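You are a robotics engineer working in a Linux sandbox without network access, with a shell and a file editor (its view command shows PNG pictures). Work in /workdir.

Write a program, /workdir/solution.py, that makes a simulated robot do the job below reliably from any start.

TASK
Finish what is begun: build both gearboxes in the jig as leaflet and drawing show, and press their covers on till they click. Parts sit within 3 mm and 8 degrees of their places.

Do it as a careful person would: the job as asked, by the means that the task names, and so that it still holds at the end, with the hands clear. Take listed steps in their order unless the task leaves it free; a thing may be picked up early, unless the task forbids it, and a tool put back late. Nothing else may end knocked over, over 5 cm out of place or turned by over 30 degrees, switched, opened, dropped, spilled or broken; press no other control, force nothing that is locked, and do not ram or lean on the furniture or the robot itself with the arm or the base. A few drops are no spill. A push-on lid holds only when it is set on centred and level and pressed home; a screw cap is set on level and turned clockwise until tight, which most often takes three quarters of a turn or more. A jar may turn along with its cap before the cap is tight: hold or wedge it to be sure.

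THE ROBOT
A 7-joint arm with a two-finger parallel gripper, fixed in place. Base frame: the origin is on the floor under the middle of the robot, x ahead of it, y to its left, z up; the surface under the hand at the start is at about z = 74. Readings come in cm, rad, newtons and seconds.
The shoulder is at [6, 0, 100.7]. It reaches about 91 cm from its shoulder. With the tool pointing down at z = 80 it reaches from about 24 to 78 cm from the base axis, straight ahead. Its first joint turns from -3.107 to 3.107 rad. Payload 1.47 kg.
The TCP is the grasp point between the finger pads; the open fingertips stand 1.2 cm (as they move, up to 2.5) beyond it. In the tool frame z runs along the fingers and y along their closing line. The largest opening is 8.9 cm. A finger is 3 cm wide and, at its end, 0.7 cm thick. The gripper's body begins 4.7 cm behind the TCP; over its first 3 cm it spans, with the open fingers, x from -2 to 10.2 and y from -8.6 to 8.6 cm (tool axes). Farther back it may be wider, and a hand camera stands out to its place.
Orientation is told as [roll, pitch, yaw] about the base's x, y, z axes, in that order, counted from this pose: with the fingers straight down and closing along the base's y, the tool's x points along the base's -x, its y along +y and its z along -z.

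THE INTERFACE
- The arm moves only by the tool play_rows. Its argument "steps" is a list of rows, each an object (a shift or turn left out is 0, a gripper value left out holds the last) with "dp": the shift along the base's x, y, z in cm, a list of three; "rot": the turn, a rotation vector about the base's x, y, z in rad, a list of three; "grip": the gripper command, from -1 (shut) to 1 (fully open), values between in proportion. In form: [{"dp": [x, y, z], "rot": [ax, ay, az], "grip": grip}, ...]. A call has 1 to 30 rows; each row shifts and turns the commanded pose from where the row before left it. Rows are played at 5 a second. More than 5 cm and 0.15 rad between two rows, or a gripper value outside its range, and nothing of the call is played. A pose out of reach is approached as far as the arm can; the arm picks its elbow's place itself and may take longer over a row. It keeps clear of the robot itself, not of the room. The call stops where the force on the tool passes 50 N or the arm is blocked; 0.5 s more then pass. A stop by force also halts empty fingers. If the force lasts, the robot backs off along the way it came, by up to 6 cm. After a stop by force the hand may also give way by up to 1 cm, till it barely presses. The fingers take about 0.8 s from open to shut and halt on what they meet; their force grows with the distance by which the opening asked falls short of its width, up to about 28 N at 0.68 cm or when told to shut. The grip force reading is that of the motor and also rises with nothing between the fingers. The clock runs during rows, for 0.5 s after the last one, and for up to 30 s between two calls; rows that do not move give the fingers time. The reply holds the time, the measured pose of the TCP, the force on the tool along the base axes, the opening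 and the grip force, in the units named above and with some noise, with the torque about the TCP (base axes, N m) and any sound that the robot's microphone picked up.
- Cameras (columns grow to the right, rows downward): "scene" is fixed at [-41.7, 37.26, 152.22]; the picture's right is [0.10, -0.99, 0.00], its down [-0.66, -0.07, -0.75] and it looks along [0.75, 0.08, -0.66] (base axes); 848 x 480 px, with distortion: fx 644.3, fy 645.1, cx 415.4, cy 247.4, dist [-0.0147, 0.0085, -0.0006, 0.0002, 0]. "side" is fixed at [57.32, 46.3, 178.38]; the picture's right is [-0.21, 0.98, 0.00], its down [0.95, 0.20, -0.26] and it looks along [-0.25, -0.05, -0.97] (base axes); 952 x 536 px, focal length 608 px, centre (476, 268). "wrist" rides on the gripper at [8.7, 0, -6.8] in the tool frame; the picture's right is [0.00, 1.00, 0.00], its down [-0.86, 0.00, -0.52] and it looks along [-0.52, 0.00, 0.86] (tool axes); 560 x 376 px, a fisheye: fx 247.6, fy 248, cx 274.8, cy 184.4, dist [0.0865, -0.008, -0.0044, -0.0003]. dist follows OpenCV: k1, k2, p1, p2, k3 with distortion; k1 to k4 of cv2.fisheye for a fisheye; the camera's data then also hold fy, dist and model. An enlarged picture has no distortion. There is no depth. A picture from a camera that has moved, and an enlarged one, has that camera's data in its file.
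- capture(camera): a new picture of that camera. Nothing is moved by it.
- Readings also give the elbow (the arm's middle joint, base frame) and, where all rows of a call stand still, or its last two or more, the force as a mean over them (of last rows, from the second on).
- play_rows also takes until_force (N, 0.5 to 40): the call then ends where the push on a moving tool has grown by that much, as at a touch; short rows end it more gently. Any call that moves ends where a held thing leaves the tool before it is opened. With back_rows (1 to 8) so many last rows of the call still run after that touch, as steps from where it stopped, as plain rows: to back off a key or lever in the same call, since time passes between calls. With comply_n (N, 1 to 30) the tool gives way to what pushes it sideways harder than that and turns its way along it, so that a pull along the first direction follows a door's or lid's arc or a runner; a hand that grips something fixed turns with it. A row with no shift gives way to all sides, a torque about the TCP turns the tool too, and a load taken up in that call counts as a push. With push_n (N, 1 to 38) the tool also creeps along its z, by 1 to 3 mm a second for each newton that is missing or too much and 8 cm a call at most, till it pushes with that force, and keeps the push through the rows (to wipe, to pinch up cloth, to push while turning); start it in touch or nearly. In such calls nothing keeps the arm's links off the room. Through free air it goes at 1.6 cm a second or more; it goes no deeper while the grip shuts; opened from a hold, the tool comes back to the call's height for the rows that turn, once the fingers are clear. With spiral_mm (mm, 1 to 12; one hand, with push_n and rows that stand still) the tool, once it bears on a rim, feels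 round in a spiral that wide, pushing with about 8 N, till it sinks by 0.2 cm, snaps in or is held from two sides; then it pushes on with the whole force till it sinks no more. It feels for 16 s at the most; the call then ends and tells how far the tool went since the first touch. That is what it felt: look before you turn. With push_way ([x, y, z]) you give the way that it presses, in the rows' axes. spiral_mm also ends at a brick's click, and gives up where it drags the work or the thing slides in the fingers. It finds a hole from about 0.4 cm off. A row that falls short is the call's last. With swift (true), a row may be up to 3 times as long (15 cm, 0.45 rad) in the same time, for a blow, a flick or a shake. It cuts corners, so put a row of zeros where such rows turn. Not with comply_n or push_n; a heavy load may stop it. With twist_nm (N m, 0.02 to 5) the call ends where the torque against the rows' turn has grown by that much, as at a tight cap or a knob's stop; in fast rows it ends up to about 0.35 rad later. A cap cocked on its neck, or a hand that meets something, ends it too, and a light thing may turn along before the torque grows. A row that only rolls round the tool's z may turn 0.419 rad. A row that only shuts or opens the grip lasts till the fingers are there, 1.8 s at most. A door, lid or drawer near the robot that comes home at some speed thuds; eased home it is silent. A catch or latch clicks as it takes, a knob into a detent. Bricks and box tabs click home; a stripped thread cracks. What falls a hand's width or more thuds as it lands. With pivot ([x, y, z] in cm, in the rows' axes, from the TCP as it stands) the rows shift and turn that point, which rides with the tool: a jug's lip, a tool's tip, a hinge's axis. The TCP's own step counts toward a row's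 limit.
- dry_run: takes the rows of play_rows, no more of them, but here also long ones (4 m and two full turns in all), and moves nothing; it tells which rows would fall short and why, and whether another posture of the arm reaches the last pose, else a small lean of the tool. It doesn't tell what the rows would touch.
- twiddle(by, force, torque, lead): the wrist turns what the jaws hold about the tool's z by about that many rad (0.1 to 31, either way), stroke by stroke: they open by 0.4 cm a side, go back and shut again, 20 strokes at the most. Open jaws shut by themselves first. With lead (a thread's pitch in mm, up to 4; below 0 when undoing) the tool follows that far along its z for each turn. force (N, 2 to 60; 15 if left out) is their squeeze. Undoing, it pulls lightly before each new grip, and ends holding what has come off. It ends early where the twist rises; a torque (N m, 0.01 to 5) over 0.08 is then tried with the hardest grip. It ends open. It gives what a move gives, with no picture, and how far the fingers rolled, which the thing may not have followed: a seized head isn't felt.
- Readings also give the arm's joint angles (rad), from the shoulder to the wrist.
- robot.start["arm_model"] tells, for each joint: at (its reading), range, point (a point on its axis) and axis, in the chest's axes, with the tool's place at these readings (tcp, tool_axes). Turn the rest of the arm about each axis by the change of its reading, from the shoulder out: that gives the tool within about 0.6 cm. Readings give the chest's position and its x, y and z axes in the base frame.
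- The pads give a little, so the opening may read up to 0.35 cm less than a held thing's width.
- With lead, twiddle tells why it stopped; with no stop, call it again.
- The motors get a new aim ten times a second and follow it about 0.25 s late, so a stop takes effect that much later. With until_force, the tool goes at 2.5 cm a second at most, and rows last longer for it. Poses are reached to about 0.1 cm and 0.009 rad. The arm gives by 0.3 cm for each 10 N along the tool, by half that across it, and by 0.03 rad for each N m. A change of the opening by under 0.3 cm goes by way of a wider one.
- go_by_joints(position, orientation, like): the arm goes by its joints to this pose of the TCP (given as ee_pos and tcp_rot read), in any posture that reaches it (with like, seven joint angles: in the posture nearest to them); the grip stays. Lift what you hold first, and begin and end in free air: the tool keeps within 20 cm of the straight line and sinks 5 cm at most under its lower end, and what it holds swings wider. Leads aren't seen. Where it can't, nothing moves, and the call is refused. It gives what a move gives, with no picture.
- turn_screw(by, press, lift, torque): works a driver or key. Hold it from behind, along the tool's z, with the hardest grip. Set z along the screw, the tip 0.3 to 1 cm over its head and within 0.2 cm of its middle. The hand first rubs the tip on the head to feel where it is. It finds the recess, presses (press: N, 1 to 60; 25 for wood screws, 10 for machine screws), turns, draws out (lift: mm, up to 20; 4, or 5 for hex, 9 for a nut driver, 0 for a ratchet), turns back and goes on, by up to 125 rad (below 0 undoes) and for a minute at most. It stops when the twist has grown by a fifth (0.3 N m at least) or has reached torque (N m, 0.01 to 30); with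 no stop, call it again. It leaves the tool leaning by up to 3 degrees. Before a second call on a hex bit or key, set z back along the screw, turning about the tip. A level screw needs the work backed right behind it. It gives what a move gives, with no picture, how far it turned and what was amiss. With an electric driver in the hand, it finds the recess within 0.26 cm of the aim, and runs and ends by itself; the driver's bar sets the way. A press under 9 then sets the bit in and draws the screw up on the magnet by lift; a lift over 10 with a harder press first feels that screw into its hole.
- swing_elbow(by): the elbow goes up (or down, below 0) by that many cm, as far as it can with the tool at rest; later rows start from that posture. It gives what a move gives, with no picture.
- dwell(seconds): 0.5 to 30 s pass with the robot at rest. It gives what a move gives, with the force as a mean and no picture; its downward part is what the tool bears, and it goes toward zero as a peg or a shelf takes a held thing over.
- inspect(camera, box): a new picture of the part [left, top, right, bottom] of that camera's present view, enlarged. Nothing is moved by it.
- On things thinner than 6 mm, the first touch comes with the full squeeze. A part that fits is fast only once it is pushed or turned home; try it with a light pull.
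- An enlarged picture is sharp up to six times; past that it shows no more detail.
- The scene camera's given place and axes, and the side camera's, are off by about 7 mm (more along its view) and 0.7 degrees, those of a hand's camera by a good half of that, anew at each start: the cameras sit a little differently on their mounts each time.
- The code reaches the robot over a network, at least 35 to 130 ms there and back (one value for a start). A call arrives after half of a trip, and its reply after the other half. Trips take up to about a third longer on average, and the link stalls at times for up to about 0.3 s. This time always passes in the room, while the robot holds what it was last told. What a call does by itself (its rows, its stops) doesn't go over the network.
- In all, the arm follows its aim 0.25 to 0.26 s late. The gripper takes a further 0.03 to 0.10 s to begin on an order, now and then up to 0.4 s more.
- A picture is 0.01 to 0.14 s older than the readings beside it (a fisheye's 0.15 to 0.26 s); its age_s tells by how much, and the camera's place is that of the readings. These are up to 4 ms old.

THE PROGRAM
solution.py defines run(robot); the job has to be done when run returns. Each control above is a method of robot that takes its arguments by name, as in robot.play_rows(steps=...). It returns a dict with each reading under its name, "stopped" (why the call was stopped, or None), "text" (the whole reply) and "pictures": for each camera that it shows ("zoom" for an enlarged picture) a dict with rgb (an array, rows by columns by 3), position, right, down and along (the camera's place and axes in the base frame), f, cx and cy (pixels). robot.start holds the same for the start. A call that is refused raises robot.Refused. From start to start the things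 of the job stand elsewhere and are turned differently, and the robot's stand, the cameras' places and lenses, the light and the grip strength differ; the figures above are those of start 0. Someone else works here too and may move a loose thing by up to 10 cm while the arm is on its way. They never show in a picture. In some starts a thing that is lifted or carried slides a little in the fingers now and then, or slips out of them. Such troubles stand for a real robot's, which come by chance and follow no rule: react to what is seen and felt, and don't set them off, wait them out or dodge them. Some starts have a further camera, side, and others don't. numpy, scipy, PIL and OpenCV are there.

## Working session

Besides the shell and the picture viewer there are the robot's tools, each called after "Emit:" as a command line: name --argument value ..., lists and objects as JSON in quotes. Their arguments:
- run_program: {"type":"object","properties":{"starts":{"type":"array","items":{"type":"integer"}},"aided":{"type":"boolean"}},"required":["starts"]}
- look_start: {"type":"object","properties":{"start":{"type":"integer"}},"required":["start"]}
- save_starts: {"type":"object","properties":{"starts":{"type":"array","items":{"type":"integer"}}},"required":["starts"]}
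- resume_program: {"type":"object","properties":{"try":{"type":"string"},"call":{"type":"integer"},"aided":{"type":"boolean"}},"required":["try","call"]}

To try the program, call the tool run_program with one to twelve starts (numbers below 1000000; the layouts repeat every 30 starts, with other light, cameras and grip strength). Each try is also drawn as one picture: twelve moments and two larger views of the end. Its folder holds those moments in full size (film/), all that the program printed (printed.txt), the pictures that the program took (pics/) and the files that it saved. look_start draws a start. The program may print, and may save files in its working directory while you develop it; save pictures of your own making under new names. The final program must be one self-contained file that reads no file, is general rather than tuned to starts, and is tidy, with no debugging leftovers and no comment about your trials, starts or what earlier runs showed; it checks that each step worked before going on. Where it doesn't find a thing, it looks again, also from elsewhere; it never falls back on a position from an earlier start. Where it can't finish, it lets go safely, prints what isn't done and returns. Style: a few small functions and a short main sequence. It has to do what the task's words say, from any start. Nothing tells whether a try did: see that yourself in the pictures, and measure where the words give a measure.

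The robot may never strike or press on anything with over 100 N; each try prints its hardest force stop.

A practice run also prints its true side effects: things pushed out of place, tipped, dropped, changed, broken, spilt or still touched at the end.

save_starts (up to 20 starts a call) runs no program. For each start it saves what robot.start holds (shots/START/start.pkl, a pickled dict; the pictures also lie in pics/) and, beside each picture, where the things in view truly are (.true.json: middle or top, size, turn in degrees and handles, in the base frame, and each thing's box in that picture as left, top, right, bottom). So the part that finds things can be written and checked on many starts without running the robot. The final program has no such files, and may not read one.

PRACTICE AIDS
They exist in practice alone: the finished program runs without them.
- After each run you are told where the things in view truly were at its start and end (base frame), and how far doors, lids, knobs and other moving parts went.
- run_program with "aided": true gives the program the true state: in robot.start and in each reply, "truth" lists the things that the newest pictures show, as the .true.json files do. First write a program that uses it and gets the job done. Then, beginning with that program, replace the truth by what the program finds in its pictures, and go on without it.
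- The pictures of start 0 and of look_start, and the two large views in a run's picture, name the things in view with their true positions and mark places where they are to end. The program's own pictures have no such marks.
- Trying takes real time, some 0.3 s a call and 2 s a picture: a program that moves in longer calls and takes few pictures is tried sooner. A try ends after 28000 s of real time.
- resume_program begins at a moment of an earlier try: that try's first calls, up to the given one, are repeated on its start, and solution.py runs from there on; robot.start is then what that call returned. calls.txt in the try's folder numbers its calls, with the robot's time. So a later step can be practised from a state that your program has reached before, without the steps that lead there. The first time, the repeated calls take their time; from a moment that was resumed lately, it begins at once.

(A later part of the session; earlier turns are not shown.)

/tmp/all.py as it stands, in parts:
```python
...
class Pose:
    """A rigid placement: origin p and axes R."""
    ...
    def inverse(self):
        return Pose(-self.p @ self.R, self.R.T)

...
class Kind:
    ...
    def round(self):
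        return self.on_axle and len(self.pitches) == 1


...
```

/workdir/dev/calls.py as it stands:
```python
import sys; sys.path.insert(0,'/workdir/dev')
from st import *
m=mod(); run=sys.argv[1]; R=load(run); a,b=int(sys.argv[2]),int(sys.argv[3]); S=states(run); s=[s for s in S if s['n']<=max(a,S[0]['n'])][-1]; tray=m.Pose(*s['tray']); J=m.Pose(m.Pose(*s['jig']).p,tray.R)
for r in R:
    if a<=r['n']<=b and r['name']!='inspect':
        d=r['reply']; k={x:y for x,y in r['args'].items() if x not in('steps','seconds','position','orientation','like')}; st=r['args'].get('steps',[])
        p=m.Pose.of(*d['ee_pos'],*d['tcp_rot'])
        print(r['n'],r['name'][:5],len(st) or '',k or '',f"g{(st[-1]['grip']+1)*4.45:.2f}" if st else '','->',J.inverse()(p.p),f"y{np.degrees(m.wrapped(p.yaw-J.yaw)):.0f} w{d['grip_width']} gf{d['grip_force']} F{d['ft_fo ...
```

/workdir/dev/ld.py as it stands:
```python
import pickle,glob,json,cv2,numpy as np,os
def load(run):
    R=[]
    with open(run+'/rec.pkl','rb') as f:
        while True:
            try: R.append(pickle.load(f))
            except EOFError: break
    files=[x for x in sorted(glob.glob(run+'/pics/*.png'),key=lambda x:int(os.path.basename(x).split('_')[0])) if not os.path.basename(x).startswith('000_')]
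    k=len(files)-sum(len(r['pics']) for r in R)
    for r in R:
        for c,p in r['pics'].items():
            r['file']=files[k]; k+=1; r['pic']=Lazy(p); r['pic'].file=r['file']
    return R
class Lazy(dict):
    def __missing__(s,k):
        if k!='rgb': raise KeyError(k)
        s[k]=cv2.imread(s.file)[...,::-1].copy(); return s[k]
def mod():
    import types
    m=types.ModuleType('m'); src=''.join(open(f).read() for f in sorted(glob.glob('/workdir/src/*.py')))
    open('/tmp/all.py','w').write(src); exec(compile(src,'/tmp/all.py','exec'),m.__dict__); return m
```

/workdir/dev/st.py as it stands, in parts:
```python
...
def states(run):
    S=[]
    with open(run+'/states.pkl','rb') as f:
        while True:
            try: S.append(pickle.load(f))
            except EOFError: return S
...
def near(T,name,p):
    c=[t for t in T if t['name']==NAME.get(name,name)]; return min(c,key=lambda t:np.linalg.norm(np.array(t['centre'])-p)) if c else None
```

```bash
cd /workdir && python3 dev/calls.py runs/022_start38 664 692 | cut -c1-190; sed -n '/install cover 1/,$p' runs/022_start39/log.txt | cut -c1-200 | head -30;  python3 dev/calls.py runs/022_start39 655 676 | cut -c1-190; python3 dev/calls.py runs/022_start39 700 720 | cut -c1-190
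```

```text
665 play_ 30  g3.60 -> [13.99  4.44  6.55] y-2 w3.61 gf0.0 F[0.0, -0.3, 0.3] 
666 play_ 1  g3.60 -> [13.92  4.53  6.5 ] y-2 w3.61 gf0.0 F[0.0, -0.2, -0.8] 
667 play_ 2  g3.60 -> [13.98  4.44  5.12] y-2 w3.61 gf0.1 F[0.0, -0.7, -0.5] 
668 play_ 7 {'until_force': 6} g3.60 -> [14.2   4.62  2.97] y-2 w3.61 gf0.1 F[0.7, -0.5, -0.1] 
669 play_ 4  g3.60 -> [14.12  4.57  2.91] y-2 w3.61 gf0.0 F[-0.4, -0.6, -0.2] 
670 play_ 4  g3.60 -> [14.18  4.61  2.83] y-2 w3.61 gf0.1 F[0.2, -0.1, 0.1] 
671 play_ 4  g3.60 -> [14.13  4.74  2.78] y-2 w3.61 gf0.0 F[-0.1, 0.2, -0.3] 
672 play_ 5  g2.10 -> [14.13  4.75  2.79] y-2 w2.61 gf13.9 F[-0.6, 0.1, 1.7] 
673 play_ 4  g2.10 -> [14.11  4.66  4.05] y-2 w2.61 gf13.3 F[0.8, -0.1, 0.7] 
674 play_ 30  g2.10 -> [-0.2   2.68  6.45] y-180 w2.61 gf14.1 F[-0.5, -0.5, -0.1] 
675 play_ 1  g2.10 -> [-0.19  2.67  6.48] y-180 w2.61 gf14.1 F[0.4, -0.1, -0.8] 
676 play_ 2  g2.10 -> [-0.17  2.56  6.03] y-180 w2.61 gf13.9 F[0.0, -0.6, 0.0] 
677 play_ 2 {'until_force': 5} g2.10 -> [-0.25  2.49  5.64] y-180 w2.61 gf13.4 F[0.9, -0.2, 0.1] 
678 play_ 4  g2.10 -> [-0.16  2.41  5.72] y-180 w2.61 gf13.7 F[1.3, 0.4, 0.4] 
679 play_ 4  g2.10 -> [-0.22  2.46  5.69] y-179 w2.61 gf13.9 F[-0.2, -0.8, 0.3] 
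680 play_ 4  g2.10 -> [-0.23  2.47  5.58] y-179 w2.61 gf13.4 F[-0.2, -0.7, 0.5] 
681 play_ 4  g2.10 -> [-0.15  2.35  5.61] y-180 w2.61 gf14.0 F[-0.9, 0.1, 0.3] 
682 play_ 4  g2.10 -> [-0.16  2.36  5.61] y-180 w2.61 gf13.6 F[0.3, 0.6, -0.5] 
683 play_ 4  g2.10 -> [-0.23  2.41  5.6 ] y-180 w2.61 gf14.2 F[0.7, 0.0, 0.9] 
684 play_ 7 {'until_force': 5} g2.10 -> [-0.3   2.42  5.34] y-180 w2.61 gf13.8 F[-0.9, 0.3, 1.9] stopped in row 6: the force on the tool changed by
685 play_ 3  g3.20 -> [-0.25  2.31  5.33] y-180 w3.16 gf0.0 F[-0.6, 0.0, 0.1] 
686 play_ 3  g3.20 -> [-0.25  2.31  5.33] y-180 w3.16 gf0.1 F[0.6, 0.9, -0.4] 
687 play_ 4  g3.20 -> [-0.25  2.3   6.97] y-180 w3.16 gf0.1 F[0.4, -0.5, 0.7] 
688 play_ 4  g0.80 -> [-0.28  2.31  7.04] y-180 w0.73 gf0.0 F[-0.7, 0.3, 0.0] 
689 play_ 2  g0.80 -> [-0.37  2.34  6.2 ] y-180 w0.73 gf0.0 F[0.2, -0.1, 0.2] 
690 play_ 20 {'until_force': 12} g0.80 -> [-0.38  2.52  6.01] y-180 w0.65 gf0.0 F[0.0, -0.3, 1.7] stopped in row 10: the force on the tool changed b
691 play_ 2  g0.80 -> [-0.26  2.27  6.89] y-180 w0.71 gf0.1 F[-0.4, -0.3, 0.0] 
692 play_ 6  g0.80 -> [-7.4   2.2  12.64] y-180 w0.71 gf0.0 F[-0.2, -0.3, -0.4] 
[629 1008s] install cover 1
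[638 1017s]   housing [ 0.18 -1.96  0.  ] y-0 0.0 err [0.07 0.12]
[647 1029s]   measure cover [18.05 -6.07  0.32] y20 tilt 2 like 0.84 2s err 0.2 z0.5 t0
[655 1049s]    # stopped in row 11: the held thing left the tool; the commanded pose is now the measured one  [] [39.76, 41.64, 80.36] 2.08
[661 1061s]    # stopped in row 20: the force on the tool changed by as much as was asked; the commanded pose now lies on the row's line, as far along as the tool got  [] [39.86, 41.69, 78.6] 0.74
[665 1068s]    # stopped in row 18: the force on the tool changed by as much as was asked; the commanded pose now lies on the row's line, as far along as the tool got  [] [37.76, 43.78, 79.09] 0.74
[674 1086s]   PRESS FAILED []
[683 1095s]   measure cover NONE 5s
[683 1095s] SWEEP [23.] -6
[687 1107s]   EXAMINE lost cover [ 14.04 -10.17   1.  ] y-46
[689 1112s]   unwind [0.81, 0.138, 0.037, 2.075, -0.002, 0.93, -1.506]
[698 1122s]   measure cover [14.51 -5.08  0.26] y25 tilt 9 like 0.89 7s err 0.3 z0.5 t0
[712 1156s]    # stopped in row 5: the force on the tool changed by as much as was asked; the commanded pose now lies on the row's line, as far along as the tool got  [] [39.8, 41.65, 79.34] 2.59
[718 1166s]    # stopped in row 14: the force on the tool changed by as much as was asked; the commanded pose now lies on the row's line, as far along as the tool got  ['heard: snap'] [39.78, 41.61, 7
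[719 1166s]   pressed ['heard: snap']
[720 1168s] end 167
655 play_ 12  g2.10 -> [-0.37 -1.94  6.36] y0 w2.08 gf0.1 F[-0.2, -0.2, 0.4] stopped in row 11: the held thing left the tool; t
656 play_ 3  g3.20 -> [-0.36 -1.94  6.37] y0 w3.19 gf0.1 F[0.0, -0.5, 0.3] 
657 play_ 3  g3.20 -> [-0.36 -1.94  6.37] y0 w3.19 gf0.1 F[-0.3, 0.3, -0.4] 
658 play_ 4  g3.20 -> [-0.34 -1.94  7.96] y0 w3.19 gf0.3 F[0.3, 0.2, 0.8] 
659 play_ 4  g0.80 -> [-0.37 -1.93  7.04] y0 w0.74 gf0.0 F[-0.3, 1.2, -0.1] 
660 play_ 2  g0.80 -> [-0.35 -1.98  6.22] y0 w0.74 gf0.1 F[0.8, 0.1, 0.3] 
661 play_ 20 {'until_force': 12} g0.80 -> [-0.34 -1.84  4.6 ] y0 w0.74 gf0.2 F[-0.5, -0.7, 1.8] stopped in row 20: the force on the tool changed b
662 play_ 2  g0.80 -> [-0.28 -1.95  6.91] y0 w0.74 gf0.0 F[0.0, 0.1, -0.4] 
663 play_ 4  g0.80 -> [-3.42 -2.01  6.89] y-0 w0.74 gf0.0 F[0.6, 0.0, -0.2] 
664 play_ 2  g0.80 -> [-3.36 -1.96  6.1 ] y-0 w0.74 gf0.1 F[0.9, 0.7, -0.9] 
665 play_ 20 {'until_force': 20} g0.80 -> [-3.3  -1.84  5.09] y-0 w0.74 gf0.1 F[-0.6, 0.6, 1.4] stopped in row 18: the force on the tool changed b
666 play_ 2  g0.80 -> [-3.31 -2.1   6.95] y0 w0.74 gf0.1 F[0.0, 0.1, 0.5] 
667 play_ 5  g0.80 -> [ 3.7  -2.07  6.94] y0 w0.74 gf0.0 F[0.5, 0.0, -0.4] 
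668 play_ 2  g0.80 -> [ 3.7  -2.01  6.13] y0 w0.74 gf0.2 F[-0.2, -0.6, 0.0] 
669 play_ 20 {'until_force': 20} g0.80 -> [ 3.64 -2.    4.46] y0 w0.74 gf0.6 F[-3.2, -2.2, 10.3] 
670 play_ 2  g0.80 -> [ 3.7  -2.11  6.91] y0 w0.74 gf0.1 F[-0.3, 0.2, -0.5] 
671 play_ 4  g0.80 -> [-0.38 -2.08  6.89] y0 w0.74 gf0.1 F[0.6, 0.2, 0.4] 
672 play_ 2  g0.80 -> [-0.29 -2.14  6.05] y0 w0.74 gf0.1 F[-0.7, -0.8, -0.5] 
673 play_ 20 {'until_force': 30} g0.80 -> [-0.41 -1.65  4.78] y0 w0.92 gf3.9 F[-0.9, -0.9, 15.6] 
674 play_ 2  g0.80 -> [-0.3  -2.1   6.71] y0 w0.73 gf0.1 F[0.3, -0.4, 0.1] 
675 play_ 6  g0.80 -> [ 8.08 -2.07 12.55] y0 w0.73 gf0.2 F[0.1, 0.3, 0.7] 
676 dwell    -> [ 8.08 -2.07 12.55] y0 w0.73 gf0.0 F[1.0, -0.1, 0.0] 
700 play_ 2  g3.60 -> [14.01 -5.26  5.01] y25 w3.55 gf0.1 F[-0.1, 0.5, -0.4] 
701 play_ 7 {'until_force': 6} g3.60 -> [13.98 -5.24  2.79] y25 w3.55 gf0.0 F[0.7, -0.3, 0.5] 
702 play_ 4  g3.60 -> [14.02 -5.35  2.82] y25 w3.55 gf0.1 F[0.4, 0.8, 0.0] 
703 play_ 5  g2.10 -> [14.02 -5.35  2.83] y25 w2.59 gf13.6 F[-0.1, 0.0, -0.1] 
704 play_ 4  g2.10 -> [14.08 -5.32  4.  ] y25 w2.59 gf13.8 F[-0.5, 0.2, -0.2] 
705 play_ 11  g2.10 -> [-0.18 -2.06  6.53] y0 w2.59 gf13.7 F[0.4, 0.3, 0.2] 
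706 play_ 2  g2.10 -> [-0.27 -2.01  6.07] y0 w2.59 gf13.9 F[0.5, 0.2, 0.3] 
707 play_ 2 {'until_force': 5} g2.10 -> [-0.25 -1.96  5.65] y0 w2.59 gf13.9 F[-0.1, -0.2, 0.1] 
708 play_ 4  g2.10 -> [-0.24 -1.98  5.62] y0 w2.59 gf13.8 F[0.7, 0.7, 0.2] 
709 play_ 4  g2.10 -> [-0.27 -1.85  5.61] y0 w2.59 gf13.5 F[0.2, 0.1, 0.0] 
710 play_ 4  g2.10 -> [-0.35 -1.98  5.55] y0 w2.59 gf13.7 F[0.2, -0.3, -0.1] 
711 play_ 4  g2.10 -> [-0.36 -1.93  5.58] y0 w2.59 gf13.7 F[-0.1, -0.7, -0.3] 
712 play_ 7 {'until_force': 5} g2.10 -> [-0.35 -1.91  5.34] y0 w2.59 gf13.5 F[1.1, -0.5, -0.5] stopped in row 5: the force on the tool changed by
713 play_ 3  g3.20 -> [-0.32 -1.98  5.38] y0 w3.14 gf0.0 F[-0.3, 0.1, 0.3] 
714 play_ 3  g3.20 -> [-0.32 -1.98  5.38] y0 w3.14 gf0.1 F[-0.4, 0.2, -0.6] 
715 play_ 4  g3.20 -> [-0.34 -1.98  6.89] y-0 w3.14 gf0.1 F[0.9, -0.5, -0.7] 
716 play_ 4  g0.80 -> [-0.34 -1.98  6.98] y-0 w0.74 gf0.1 F[-0.3, 0.2, -0.4] 
717 play_ 2  g0.80 -> [-0.33 -2.01  6.24] y0 w0.74 gf0.1 F[0.3, 0.4, 0.5] 
718 play_ 20 {'until_force': 12} g0.80 -> [-0.34 -1.95  5.49] y-0 w0.74 gf0.1 F[-0.5, 0.0, 0.9] stopped in row 14: the force on the tool changed b
719 play_ 2  g0.80 -> [-0.24 -2.03  6.97] y0 w0.74 gf0.1 F[1.2, -0.1, 0.3] 
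720 play_ 4  g0.80 -> [-0.32 -2.12 17.95] y0 w0.74 gf0.1 F[0.0, -0.2, -0.1] 
```

```bash
cd /workdir && cat > dev/pics.py <<'E'
"""pics.py RUN:CALL[:K].. -> v/a.jpg : the K zoom pictures taken last before CALL, and truth near the jig"""
import sys; sys.path.insert(0,'/workdir/dev')
from st import *
ims=[]
for arg in sys.argv[1:]:
    run,call,*k=arg.split(':'); R=load('runs/'+run); P=[r for r in R if 'file' in r and r['n']<=int(call)][-int(k[0] if k else 3):]
    S=states('runs/'+run); s=[s for s in S if s['n']<=int(call)][-1]; m=mod(); J=m.Pose(s['jig'][0],s['tray'][1])
    for r in P:
        im=cv2.imread(r['file']); ims.append(cv2.resize(im,(520,520*im.shape[0]//im.shape[1]),interpolation=cv2.INTER_AREA))
    print(arg,[ (t['name'][:9],J.inverse()(t['centre']).round(1).tolist(),t.get('tilt')) for t in P[-1]['reply'].get('truth',[]) if (abs(J.inverse()(t['centre'])[:2])<(8,4.5)).all()])
h=max(i.shape[0] for i in ims); ims=[np.pad(i,((0,h-i.shape[0]),(0,0),(0,0))) for i in ims]
while len(ims)%3: ims.append(ims[0]*0)
cv2.imwrite('v/a.jpg',np.vstack([np.hstack(ims[i:i+3]) for i in range(0,len(ims),3)]),[1,88])
E
python3 dev/pics.py 022_start38:655 022_start38:700; ls runs/022_start38/film
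```

```text
022_start38:655 [('housing h', [0.2, 2.4, 1.4], 0), ('can motor', [-3.5, 2.5, 1.9], 0), ('crown whe', [-1.5, 2.4, 1.8], 90), ('stop pawl', [0.4, 2.5, 1.7], 90), ('step whee', [-0.6, -1.9, 1.8], 90), ('cam wheel', [1.3, -1.9, 1.8], 90), ('slide rac', [4.3, -2.1, 1.4], 0), ('housing h', [0.1, -1.9, 1.4], 0), ('can motor', [-3.8, -1.8, 1.9], 0), ('crown whe', [-1.6, -1.9, 1.8], 90), ('stop pawl', [0.3, -1.9, 1.7], 90), ('step whee', [-0.4, 2.5, 1.8], 90), ('cam wheel', [1.5, 2.5, 1.8], 90), ('slide rac', [4.7, 2.2, 1.4], 0), ('housing c', [0.1, -1.9, 2.5], 0)]
022_start38:700 [('housing h', [0.2, 2.4, 1.4], 0), ('can motor', [-3.5, 2.5, 1.9], 0), ('crown whe', [-1.5, 2.6, 1.8], 90), ('stop pawl', [0.5, 2.6, 1.7], 90), ('step whee', [-0.6, -1.9, 1.8], 90), ('cam wheel', [1.3, -1.9, 1.8], 90), ('slide rac', [4.3, -2.1, 1.4], 0), ('housing h', [0.1, -1.9, 1.4], 0), ('can motor', [-3.8, -1.8, 1.9], 0), ('crown whe', [-1.6, -1.9, 1.8], 90), ('stop pawl', [0.3, -1.9, 1.7], 90), ('step whee', [-0.5, 2.6, 1.8], 90), ('cam wheel', [1.5, 2.5, 1.8], 90), ('slide rac', [4.6, 2.3, 1.4], 0), ('housing c', [0.1, 2.4, 2.9], 5), ('housing c', [0.1, -1.9, 2.5], 0)]
00_0s.png
01_36s.png
02_88s.png
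03_160s.png
04_233s.png
05_324s.png
06_452s.png
07_624s.png
08_855s.png
09_1006s.png
10_1189s.png
11_1355s.png
```

View /workdir/v/a.jpg

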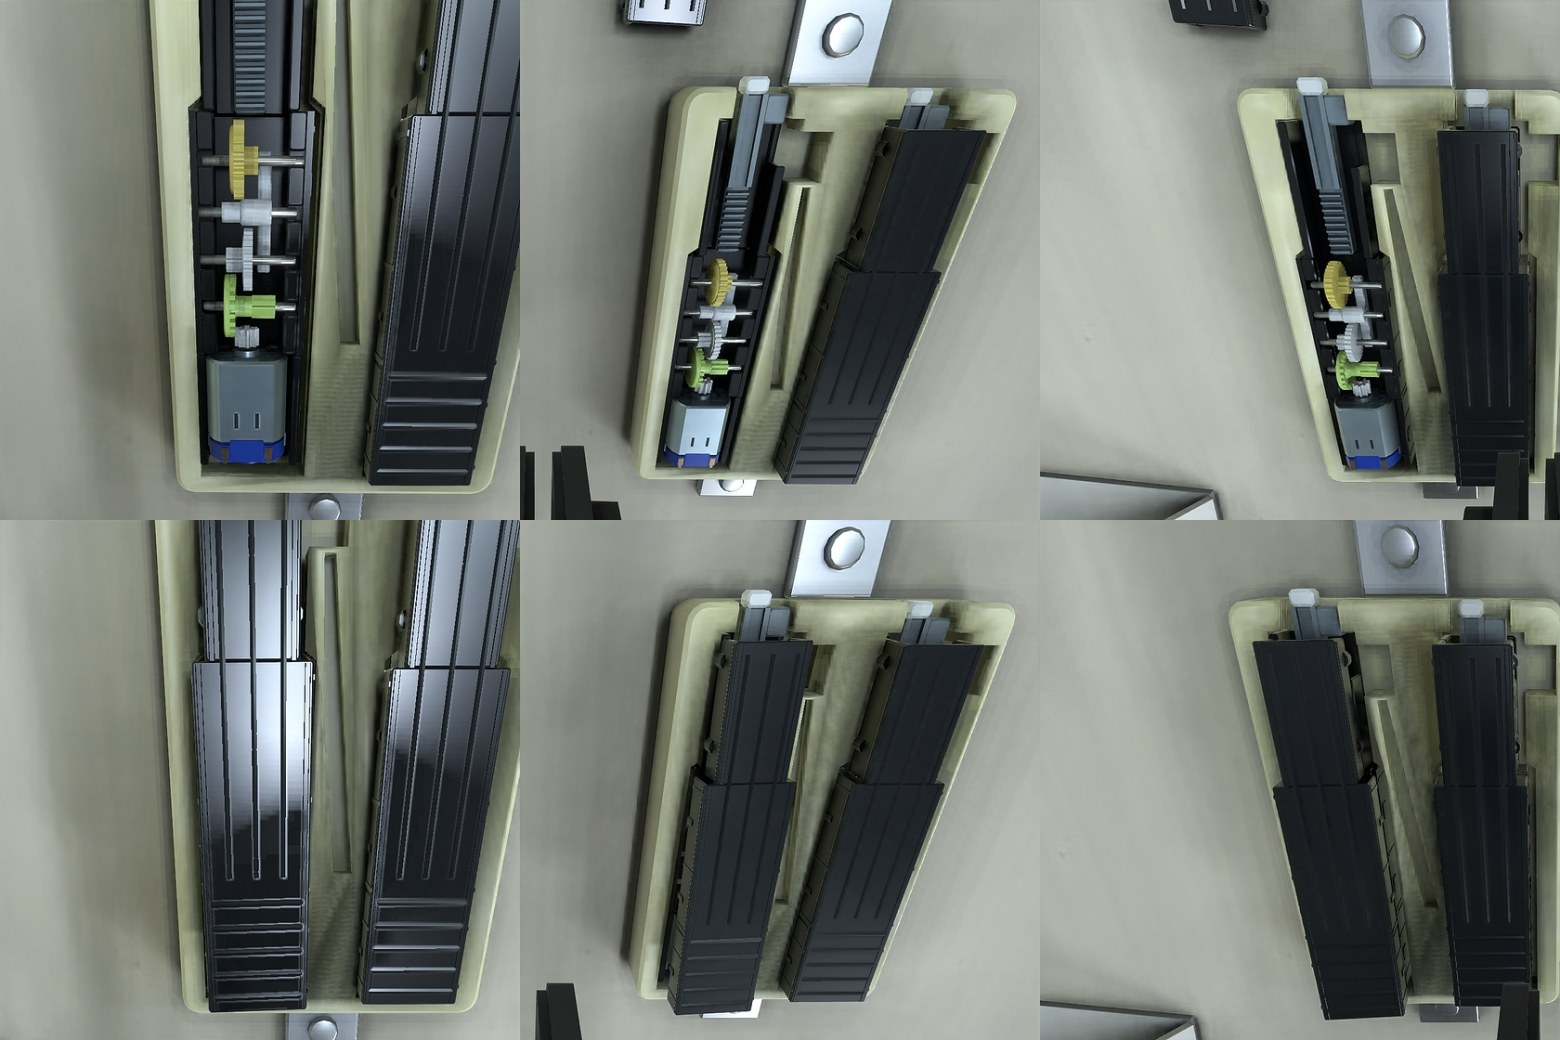

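```bash
cd /workdir && grep -h "near motor" runs/022_*/log.txt runs/021_*/log.txt | cut -c1-80; grep -n "motor\|felt" runs/022_start38/log.txt | cut -c1-150; cat > dev/t_mot.py <<'E'
import sys; sys.path.insert(0,'/workdir/dev')
from st import *
for run in sys.argv[1:]:
    R=load(run); S=states(run); m=mod(); J=m.Pose(S[0]['jig'][0],S[0]['tray'][1]); out={0:[],1:[]}
    for r in R:
        T=r['reply'].get('truth')
        if not T or 'file' not in r: continue
        for t in T:
            if t['name']=='housing half':
                for u in T:
                    d=J.inverse()(u['centre'])-J.inverse()(t['centre'])
                    if u['name']=='can motor' and abs(d[1])<.5 and abs(d[0]+3.9)<.8:
                        o=out[int(J.inverse()(t['centre'])[1]>0)]; x=(round(d[0],2),round(d[2],1),u['tilt'])
                        if not o or o[-1][1]!=x: o.append((r['n'],x))
    for k in out: print(run[5:],k,' '.join(f"{n}:{x[0]}"+(f"/{x[1]}/{x[2]}" if x[1]!=.5 or x[2] else '') for n,x in out[k]))
E
python3 dev/t_mot.py runs/022_*
```

```text
[103 186s]   near motor [-0.1   0.04 -0.14] [-5. -0.  1.]
[143 249s]   near motor [ 0.2   0.05 -0.16] [-6. -9. -1.]
[110 198s]   near motor [-0.09 -0.12 -0.13] [4. 3. 1.]
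[179 310s]   near motor [ 0.08  0.07 -0.08] [-6. -2. -0.]
[109 196s]   near motor [ 0.09  0.05 -0.11] [-7. -3. -0.]
[178 305s]   near motor [ 0.03  0.06 -0.06] [ 6. -0.  0.]
[136 256s]   near motor [ 0.01  0.01 -0.09] [-6.  3.  0.]
[200 360s]   near motor [ 0.12  0.07 -0.06] [-3. -4. -0.]
[133 245s]   near motor [ 0.05 -0.17  0.  ] [-2. -3.  1.]
[177 309s]   near motor [ 0.11 -0.17  0.13] [-6. -5.  0.]
[109 191s]   near motor [ 0.1  -0.05 -0.04] [ 6. -2.  1.]
[152 254s]   near motor [ 0.    0.01 -0.1 ] [-5.  3.  1.]
[101 182s]   near motor [0.04 0.02 0.  ] [-2.  3. -0.]
[138 240s]   near motor [-0.08 -0.06 -0.04] [-5.  3. -1.]
[100 178s]   near motor [ 0.03 -0.17 -0.  ] [-1. -0. -0.]
[135 226s]   near motor [-0.   -0.22  0.  ] [-0.  0.  0.]
[108 195s]   near motor [ 0.03 -0.15 -0.01] [-0.  0. -0.]
[149 264s]   near motor [ 0.02 -0.16 -0.02] [-1.  0. -0.]
[126 232s]   near motor [ 0.13 -0.   -0.11] [ 6. -4.  1.]
[165 302s]   near motor [-0.04  0.08 -0.05] [-6.  0.  1.]
[103 186s]   near motor [ 0.03 -0.14 -0.02] [-1.  3.  1.]
[160 276s]   near motor [-0.01 -0.   -0.05] [-1. -2.  1.]
[106 197s]   near motor [ 0.09 -0.01 -0.07] [ 4. -2.  1.]
[143 255s]   near motor [ 0.06 -0.03 -0.01] [-1.  1. -0.]
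[123 216s]   near motor [-0.01 -0.06 -0.08] [-5. -3.  0.]
[163 287s]   near motor [-0.08 -0.09 -0.01] [-1.  0.  0.]
[123 218s]   near motor [ 0.14 -0.03 -0.09] [-17.  -3.  -1.]
[159 272s]   near motor [ 0.05 -0.05 -0.06] [-7. -3.  0.]
[103 189s]   near motor [-0.02  0.01 -0.08] [-4.  2. -0.]
[144 254s]   near motor [-0.04 -0.05 -0.02] [-1.  0.  0.]
[137 253s]   near motor [ 0.05 -0.04 -0.07] [-7. -1.  0.]
[178 315s]   near motor [ 0.11  0.03 -0.06] [ 7. -2.  1.]
5:[64 100s] install motor 0
6:[73 142s]   measure motor [38.92  1.22  0.7 ] y-139 tilt 7 like 0.68 1s err 0.2 z0.8 t0
7:[99 186s]   felt motor 0.57
8:[108 195s]   measure motor [3.78 2.27 1.84] y180 tilt 0 like 0.61 1s err 0.2 z1.9 t0
10:[108 195s]   near motor [ 0.03 -0.15 -0.01] [-0.  0. -0.]
11:[108 195s] install motor 1
12:[117 208s]   measure motor [-4.16 11.85  0.71] y-1 tilt 3 like 0.83 1s err 0.1 z0.8 t0
13:[140 254s]   felt motor 0.6
14:[149 264s]   measure motor [ 3.71 -2.12  1.83] y180 tilt 1 like 0.66 1s err 0.1 z1.9 t0
16:[149 264s]   near motor [ 0.02 -0.16 -0.02] [-1.  0. -0.]
19:[184 318s]   felt crown wheel 0.01
25:[232 389s]   felt crown wheel 0.03
31:[269 443s]   felt stop pawl 0.03
37:[308 502s]   felt stop pawl 0.04
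43:[346 562s]   felt step wheel 0.03
50:[386 619s]   felt step wheel 0.04
56:[423 677s]   felt cam wheel 0.02
62:[459 727s]   felt cam wheel 0.03
72:[506 811s]   felt rack -0.02
78:[549 878s]   felt rack -0.05
82:[562 897s]   felt rack -0.04
83:[566 903s]   felt cam wheel 0.04
84:[570 908s]   felt stop pawl 0.01
85:[574 914s]   felt step wheel 0.0
86:[578 920s]   felt crown wheel 0.03
87:[582 925s]   felt motor 0.57
93:[626 995s]   felt rack -0.03
94:[630 1001s]   felt cam wheel 0.03
95:[634 1007s]   felt stop pawl 0.03
96:[638 1013s]   felt step wheel 0.05
97:[642 1018s]   felt crown wheel 0.04
98:[646 1024s]   felt motor 0.58
022_start30 0 137:-3.75
022_start30 1 97:-3.82 185:-3.89 339:-3.82
022_start31 0 173:-3.75 273:-3.82 304:-3.75
022_start31 1 104:-3.75 209:-3.89
022_start32 0 172:-3.75 286:-3.89 568:-3.75 644:-3.89 743:-3.75
022_start32 1 103:-3.75 220:-3.68 358:-3.75 743:-3.82
022_start33 0 194:-3.8
022_start33 1 130:-3.8 727:-3.7 788:-3.8
022_start34 0 171:-3.7
022_start34 1 127:-3.8 642:-3.9
022_start35 0 103:-3.75 198:-3.82 299:-3.75 541:-3.82 617:-3.75 681:-3.82
022_start35 1 146:-3.75 264:-3.89 430:-3.75 508:-3.82 582:-3.75 681:-3.82
022_start36 0 132:-3.89 210:-3.82 364:-3.89 608:-3.82
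022_start36 1 95:-3.75 175:-3.82 608:-3.75
022_start37 0 94:-3.82 611:-3.75
022_start37 1 129:-3.89 212:-3.82
022_start38 0 102:-3.75 187:-3.82 585:-3.89 649:-3.82
022_start38 1 143:-3.82 235:-3.75 389:-3.89 552:-3.75
022_start39 0 159:-3.82 677:-3.89
022_start39 1 120:-3.75 199:-3.82 278:-3.75 350:-3.82 425:-3.75 572:-3.68 632:-3.82
```

```bash
cd /workdir && cat > dev/t_pickerr.py <<'E'
import sys; sys.path.insert(0,'/workdir/dev')
from st import *
m=mod(); name=sys.argv[1]
for run in sys.argv[2:]:
    R=load(run); S=states(run)
    for s in S:
        if s['kind']=='carry' and s['parts'][s['part']][0]==name:
            P=m.Pose(*s['parts'][s['part']][1]); r=[r for r in R if 'file' in r and r['n']<=s['n']][-1]; T=r['reply'].get('truth')
            if not T: continue
            t=near(T,name,P.p)
            print(run[5:],s['n'],(P.p-t['centre'])@P.R,round(np.degrees(P.yaw)-t['turn_deg'] if 'turn_deg' in t else 0,1),f'z{P.p[2]-74:.2f} tilt{np.degrees(np.arccos(min(1,P.R[2,2]))):.1f}', t if run==sys.argv[2] and 0 else '')
E
python3 dev/t_pickerr.py cover runs/022_* runs/021_*; python3 - <<'E'
import sys; sys.path.insert(0,'/workdir/dev')
from st import *
R=load('runs/022_start38'); r=[r for r in R if 'file' in r and r['n']<=700][-1]
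print([t for t in r['reply']['truth'] if 'cover' in t['name'] or 'half' in t['name']])
for r in R:
    if 683<=r['n']<=690: print(r['n'],r['reply']['text'][:600].replace('\n',' | '))
E
```

```text
022_start32 692 [-0.04  0.09  0.  ] 0 z0.50 tilt0.0 
022_start32 760 [ 0.02 -0.04  0.  ] 0 z0.50 tilt0.0 
022_start33 742 [-0.04 -0.06  0.  ] 0 z0.50 tilt0.0 
022_start33 803 [ 0.01 -0.07  0.  ] 0 z0.50 tilt0.0 
022_start34 598 [ 0.03 -0.04  0.  ] 0 z0.50 tilt0.0 
022_start34 657 [0.05 0.04 0.  ] 0 z0.50 tilt0.0 
022_start35 632 [ 0.08 -0.05  0.  ] 0 z0.50 tilt0.0 
022_start35 696 [-0.   -0.02  0.  ] 0 z0.50 tilt0.0 
022_start36 558 [-0.05  0.13  0.  ] 0 z0.50 tilt0.0 
022_start36 623 [-0.05 -0.04  0.  ] 0 z0.50 tilt0.0 
022_start36 657 [-0.1  -0.06  0.  ] 0 z0.50 tilt0.0 
022_start37 565 [ 0.05 -0.06  0.  ] 0 z0.50 tilt0.0 
022_start37 626 [ 0.05 -0.08  0.  ] 0 z0.50 tilt0.0 
022_start38 600 [-0.06 -0.02  0.  ] 0 z0.50 tilt0.0 
022_start38 664 [0.04 0.09 0.  ] 0 z0.50 tilt0.0 
022_start39 587 [-0.12 -0.    0.  ] 0 z0.50 tilt0.0 
022_start39 647 [0.07 0.03 0.  ] 0 z0.50 tilt0.0 
022_start39 698 [0.1  0.06 0.  ] 0 z0.50 tilt0.0 
021_start11 1642 [-0.05 -0.07  0.  ] 0 z0.50 tilt0.0 
021_start11 1671 [0.12 0.07 0.  ] 0 z0.50 tilt0.0 
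021_start6 1228 [ 0.03 -0.    0.  ] 0 z0.50 tilt0.0 
021_start6 1267 [0.02 0.02 0.  ] 0 z0.50 tilt0.0 
021_start6 1291 [ 0.03 -0.03  0.  ] 0 z0.50 tilt0.0 
021_start8 1546 [ 0.03 -0.05  0.  ] 0 z0.50 tilt0.0 
021_start8 1579 [-0.09 -0.02  0.  ] 0 z0.50 tilt0.0 
[{'name': 'housing half', 'centre': [43.2, 30.1, 75.4], 'size': [11.4, 2.6, 1.1], 'yaw': -45.0, 'tilt': 0, 'foot_top_z': [74.9, 76.0]}, {'name': 'housing half', 'centre': [40.0, 27.1, 75.4], 'size': [11.4, 2.6, 1.1], 'yaw': -45.0, 'tilt': 0, 'foot_top_z': [74.9, 76.0]}, {'name': 'housing cover', 'centre': [43.1, 30.1, 76.9], 'size': [11.4, 2.6, 1.0], 'yaw': -44.0, 'tilt': 5, 'foot_top_z': [76.0, 77.8]}, {'name': 'housing cover', 'centre': [40.0, 27.1, 76.5], 'size': [11.4, 2.6, 1.0], 'yaw': -45.0, 'tilt': 0, 'foot_top_z': [76.0, 77.0]}]
683 time: 1086.1 | ee_pos: [42.87, 30.38, 79.6] | tcp_rot: [0.0, 0.0, 2.36] | ft_force: [0.7, 0.0, 0.9] | mean force: [-0.17, -0.08, -0.38] | moment: [0.0, 0.03, 0.0] | grip_width: 2.61 | grip_force: 14.2 | joint angles: [0.567, 0.298, 0.122, 2.21, -0.059, 0.637, 1.515] | elbow: [16.89, 7.83, 127.41] | joints allow a turn about the tool's z of: [2.269, -5.236] | chest position: [0.01, 0.0, 100.7] | chest axes: [[1.0, 0.0, 0.0], [0.0, 1.0, 0.0], [0.0, 0.0, 1.0]]
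684 time: 1087.8 | ee_pos: [42.83, 30.43, 79.34] | tcp_rot: [-0.005, -0.004, 2.36] | ft_force: [-0.9, 0.3, 1.9] | moment: [0.01, -0.02, 0.03] | grip_width: 2.61 | grip_force: 13.8 | joint angles: [0.565, 0.3, 0.124, 2.215, -0.056, 0.623, 1.51] | elbow: [17.16, 8.04, 127.19] | joints allow a turn about the tool's z of: [2.269, -5.236] | chest position: [0.01, 0.0, 100.7] | chest axes: [[1.0, 0.0, 0.0], [0.0, 1.0, 0.0], [0.0, 0.0, 1.0]] | stopped in row 6: the force on the tool changed by as much as was asked; the commanded pose now lies on the row's line, as far along as the tool got
685 time: 1089.2 | ee_pos: [42.78, 30.32, 79.33] | tcp_rot: [0.002, 0.002, 2.359] | ft_force: [-0.6, 0.0, 0.1] | mean force: [-0.1, -0.22, 0.37] | moment: [-0.02, -0.04, 0.0] | grip_width: 3.16 | grip_force: 0.0 | joint angles: [0.571, 0.302, 0.12, 2.213, -0.065, 0.632, 1.518] | elbow: [17.16, 8.04, 127.19] | joints allow a turn about the tool's z of: [2.269, -5.236] | chest position: [0.01, 0.0, 100.7] | chest axes: [[1.0, 0.0, 0.0], [0.0, 1.0, 0.0], [0.0, 0.0, 1.0]]
686 time: 1090.5 | ee_pos: [42.78, 30.32, 79.33] | tcp_rot: [0.002, 0.002, 2.359] | ft_force: [0.6, 0.9, -0.4] | mean force: [0.08, 0.19, -0.13] | moment: [0.01, -0.02, -0.01] | grip_width: 3.16 | grip_force: 0.1 | joint angles: [0.571, 0.302, 0.12, 2.213, -0.065, 0.632, 1.518] | elbow: [17.16, 8.04, 127.19] | joints allow a turn about the tool's z of: [2.269, -5.236] | chest position: [0.01, 0.0, 100.7] | chest axes: [[1.0, 0.0, 0.0], [0.0, 1.0, 0.0], [0.0, 0.0, 1.0]]
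687 time: 1091.9 | ee_pos: [42.78, 30.31, 80.97] | tcp_rot: [0.0, 0.002, 2.359] | ft_force: [0.4, -0.5, 0.7] | moment: [0.01, -0.05, 0.01] | grip_width: 3.16 | grip_force: 0.1 | joint angles: [0.567, 0.265, 0.124, 2.206, -0.056, 0.674, 1.511] | elbow: [16.41, 7.42, 127.68] | joints allow a turn about the tool's z of: [1.745, -5.236] | chest position: [0.01, 0.0, 100.7] | chest axes: [[1.0, 0.0, 0.0], [0.0, 1.0, 0.0], [0.0, 0.0, 1.0]]
688 time: 1093.3 | ee_pos: [42.76, 30.34, 81.04] | tcp_rot: [0.002, 0.002, 2.359] | ft_force: [-0.7, 0.3, 0.0] | moment: [-0.01, 0.01, 0.02] | grip_width: 0.73 | grip_force: 0.0 | joint angles: [0.567, 0.264, 0.124, 2.206, -0.056, 0.675, 1.513] | elbow: [16.43, 7.74, 127.56] | joints allow a turn about the tool's z of: [1.571, -5.236] | chest position: [0.01, 0.0, 100.7] | chest axes: [[1.0, 0.0, 0.0], [0.0, 1.0, 0.0], [0.0, 0.0, 1.0]]
689 time: 1094.3 | ee_pos: [42.72, 30.43, 80.2] | tcp_rot: [0.002, 0.002, 2.359] | ft_force: [0.2, -0.1, 0.2] | moment: [-0.01, 0.0, -0.02] | grip_width: 0.73 | grip_force: 0.0 | joint angles: [0.571, 0.283, 0.122, 2.208, -0.059, 0.654, 1.518] | elbow: [16.65, 7.71, 127.23] | joints allow a turn about the tool's z of: [2.269, -5.236] | chest position: [0.01, 0.0, 100.7] | chest axes: [[1.0, 0.0, 0.0], [0.0, 1.0, 0.0], [0.0, 0.0, 1.0]]
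690 time: 1096.9 | ee_pos: [42.84, 30.56, 80.01] | tcp_rot: [-0.002, 0.003, 2.362] | ft_force: [0.0, -0.3, 1.7] | moment: [0.01, 0.05, -0.02] | grip_width: 0.65 | grip_force: 0.0 | joint angles: [0.572, 0.291, 0.122, 2.204, -0.063, 0.646, 1.52] | elbow: [16.99, 7.82, 127.04] | joints allow a turn about the tool's z of: [2.269, -5.236] | chest position: [0.01, 0.0, 100.7] | chest axes: [[1.0, 0.0, 0.0], [0.0, 1.0, 0.0], [0.0, 0.0, 1.0]] | stopped in row 10: the force on the tool changed by as much as was asked; the commanded pose now lies on the row's line, as far along as the tool got
```

```bash
cd /workdir && python3 dev/calls.py runs/022_start30 321 336 | cut -c1-160; grep -B3 -A1 "housing" runs/022_start30/log.txt | sed -n '/30[0-9] /,/311/p' | cut -c1-120 | head; python3 dev/pics.py 022_start30:345 022_start30:364 022_start30:379 | cut -c1-700
```

```text
321 play_ 21  g3.20 -> [-18.82   6.38   6.43] y-0 w3.21 gf0.1 F[0.0, 0.5, -1.1] 
322 play_ 2  g3.20 -> [-18.94   6.3    5.63] y-0 w3.21 gf0.0 F[-0.4, 0.1, 0.4] 
323 play_ 7 {'until_force': 6} g3.20 -> [-18.98   6.19   3.43] y-0 w3.21 gf0.1 F[-0.1, 0.3, 0.1] 
324 play_ 4  g3.20 -> [-19.06   6.14   3.51] y-0 w3.21 gf0.1 F[0.0, 0.0, 0.1] 
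325 play_ 5  g1.70 -> [-19.06   6.14   3.51] y-0 w2.18 gf13.5 F[-0.5, 0.0, -0.8] 
326 play_ 4  g1.70 -> [-19.08   6.11   4.59] y-0 w2.18 gf13.7 F[0.5, 0.5, 0.9] 
327 play_ 8  g1.70 -> [-0.47  2.13  6.46] y-0 w2.18 gf14.3 F[-0.4, -0.2, 0.2] 
328 play_ 2  g1.70 -> [-0.48  2.2   5.68] y-0 w2.18 gf14.0 F[-0.2, 0.3, 0.2] 
329 play_ 4 {'until_force': 5} g1.70 -> [-0.5   2.22  4.53] y-0 w2.18 gf13.5 F[0.3, -1.2, 1.6] stopped in row 4: the force on the tool changed by
330 play_ 3  g2.80 -> [-0.5   2.16  4.52] y-0 w2.79 gf0.1 F[-0.2, -0.4, -1.0] 
331 play_ 3  g2.80 -> [-0.5   2.17  4.52] y-0 w2.79 gf0.1 F[0.1, 0.4, 0.4] 
332 play_ 4  g2.80 -> [-0.47  2.13  6.02] y-0 w2.79 gf0.1 F[-0.1, -0.3, 0.6] 
333 play_ 4  g1.55 -> [0.34 2.32 6.45] y-0 w1.51 gf0.0 F[0.3, -0.4, -0.7] 
334 play_ 6 {'until_force': 5} g1.55 -> [0.2  2.19 4.82] y-0 w1.51 gf0.0 F[0.1, 0.0, 0.4] 
335 play_ 4  g1.55 -> [0.22 2.32 4.66] y-0 w1.56 gf0.9 F[-2.6, -0.5, 6.3] 
336 play_ 2  g1.55 -> [0.13 2.34 6.48] y-0 w1.5 gf0.0 F[-0.4, 0.4, 0.3] 
[302 489s]   felt stop pawl 0.05
[311 498s]   measure stop pawl [ 0.22 -1.97  1.91] y-4 tilt 8 like 0.65 1s err 0.2 z1.7 t90
022_start30:345 [('housing h', [0.2, 2.4, 1.4], 0), ('can motor', [-3.7, 2.4, 1.9], 0), ('crown whe', [-1.6, 2.3, 1.8], 90), ('stop pawl', [0.2, -2.1, 1.7], 90), ('step whee', [-0.7, 2.4, 2.0], 97), ('housing h', [0.0, -2.1, 1.4], 0), ('can motor', [-3.7, -2.1, 1.9], 0), ('crown whe', [-1.7, -2.1, 1.8], 90), ('stop pawl', [0.4, 2.4, 1.7], 90)]
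022_start30:364 [('housing h', [0.3, 2.4, 1.4], 0), ('can motor', [-3.5, 2.4, 1.9], 0), ('crown whe', [-1.4, 2.4, 1.8], 90), ('stop pawl', [0.2, -2.1, 1.7], 90), ('step whee', [-0.3, 2.3, 2.1], 90), ('housing h', [0.0, -2.1, 1.4], 0), ('can motor', [-3.7, -2.1, 1.9], 0), ('crown whe', [-1.7, -2.1, 1.8], 90), ('stop pawl', [0.6, 2.3, 1.7], 90)]
022_start30:379 [('housing h', [0.3, 2.4, 1.4], 0), ('can motor', [-3.5, 2.4, 1.9], 0), ('crown whe', [-1.4, 2.4, 1.8], 90), ('stop pawl', [0.2, -2.1, 1.7], 90), ('step whee', [-0.2, 2.6, 1.7], 65), ('housing h', [0.0, -2.1, 1.4], 0), ('can motor', [-3.7, -2.1, 1.9], 0), ('crown whe', [-1.7, -2.1, 1.8], 90), ('stop pawl', [0.6, 2.3, 1.7], 90)]
```

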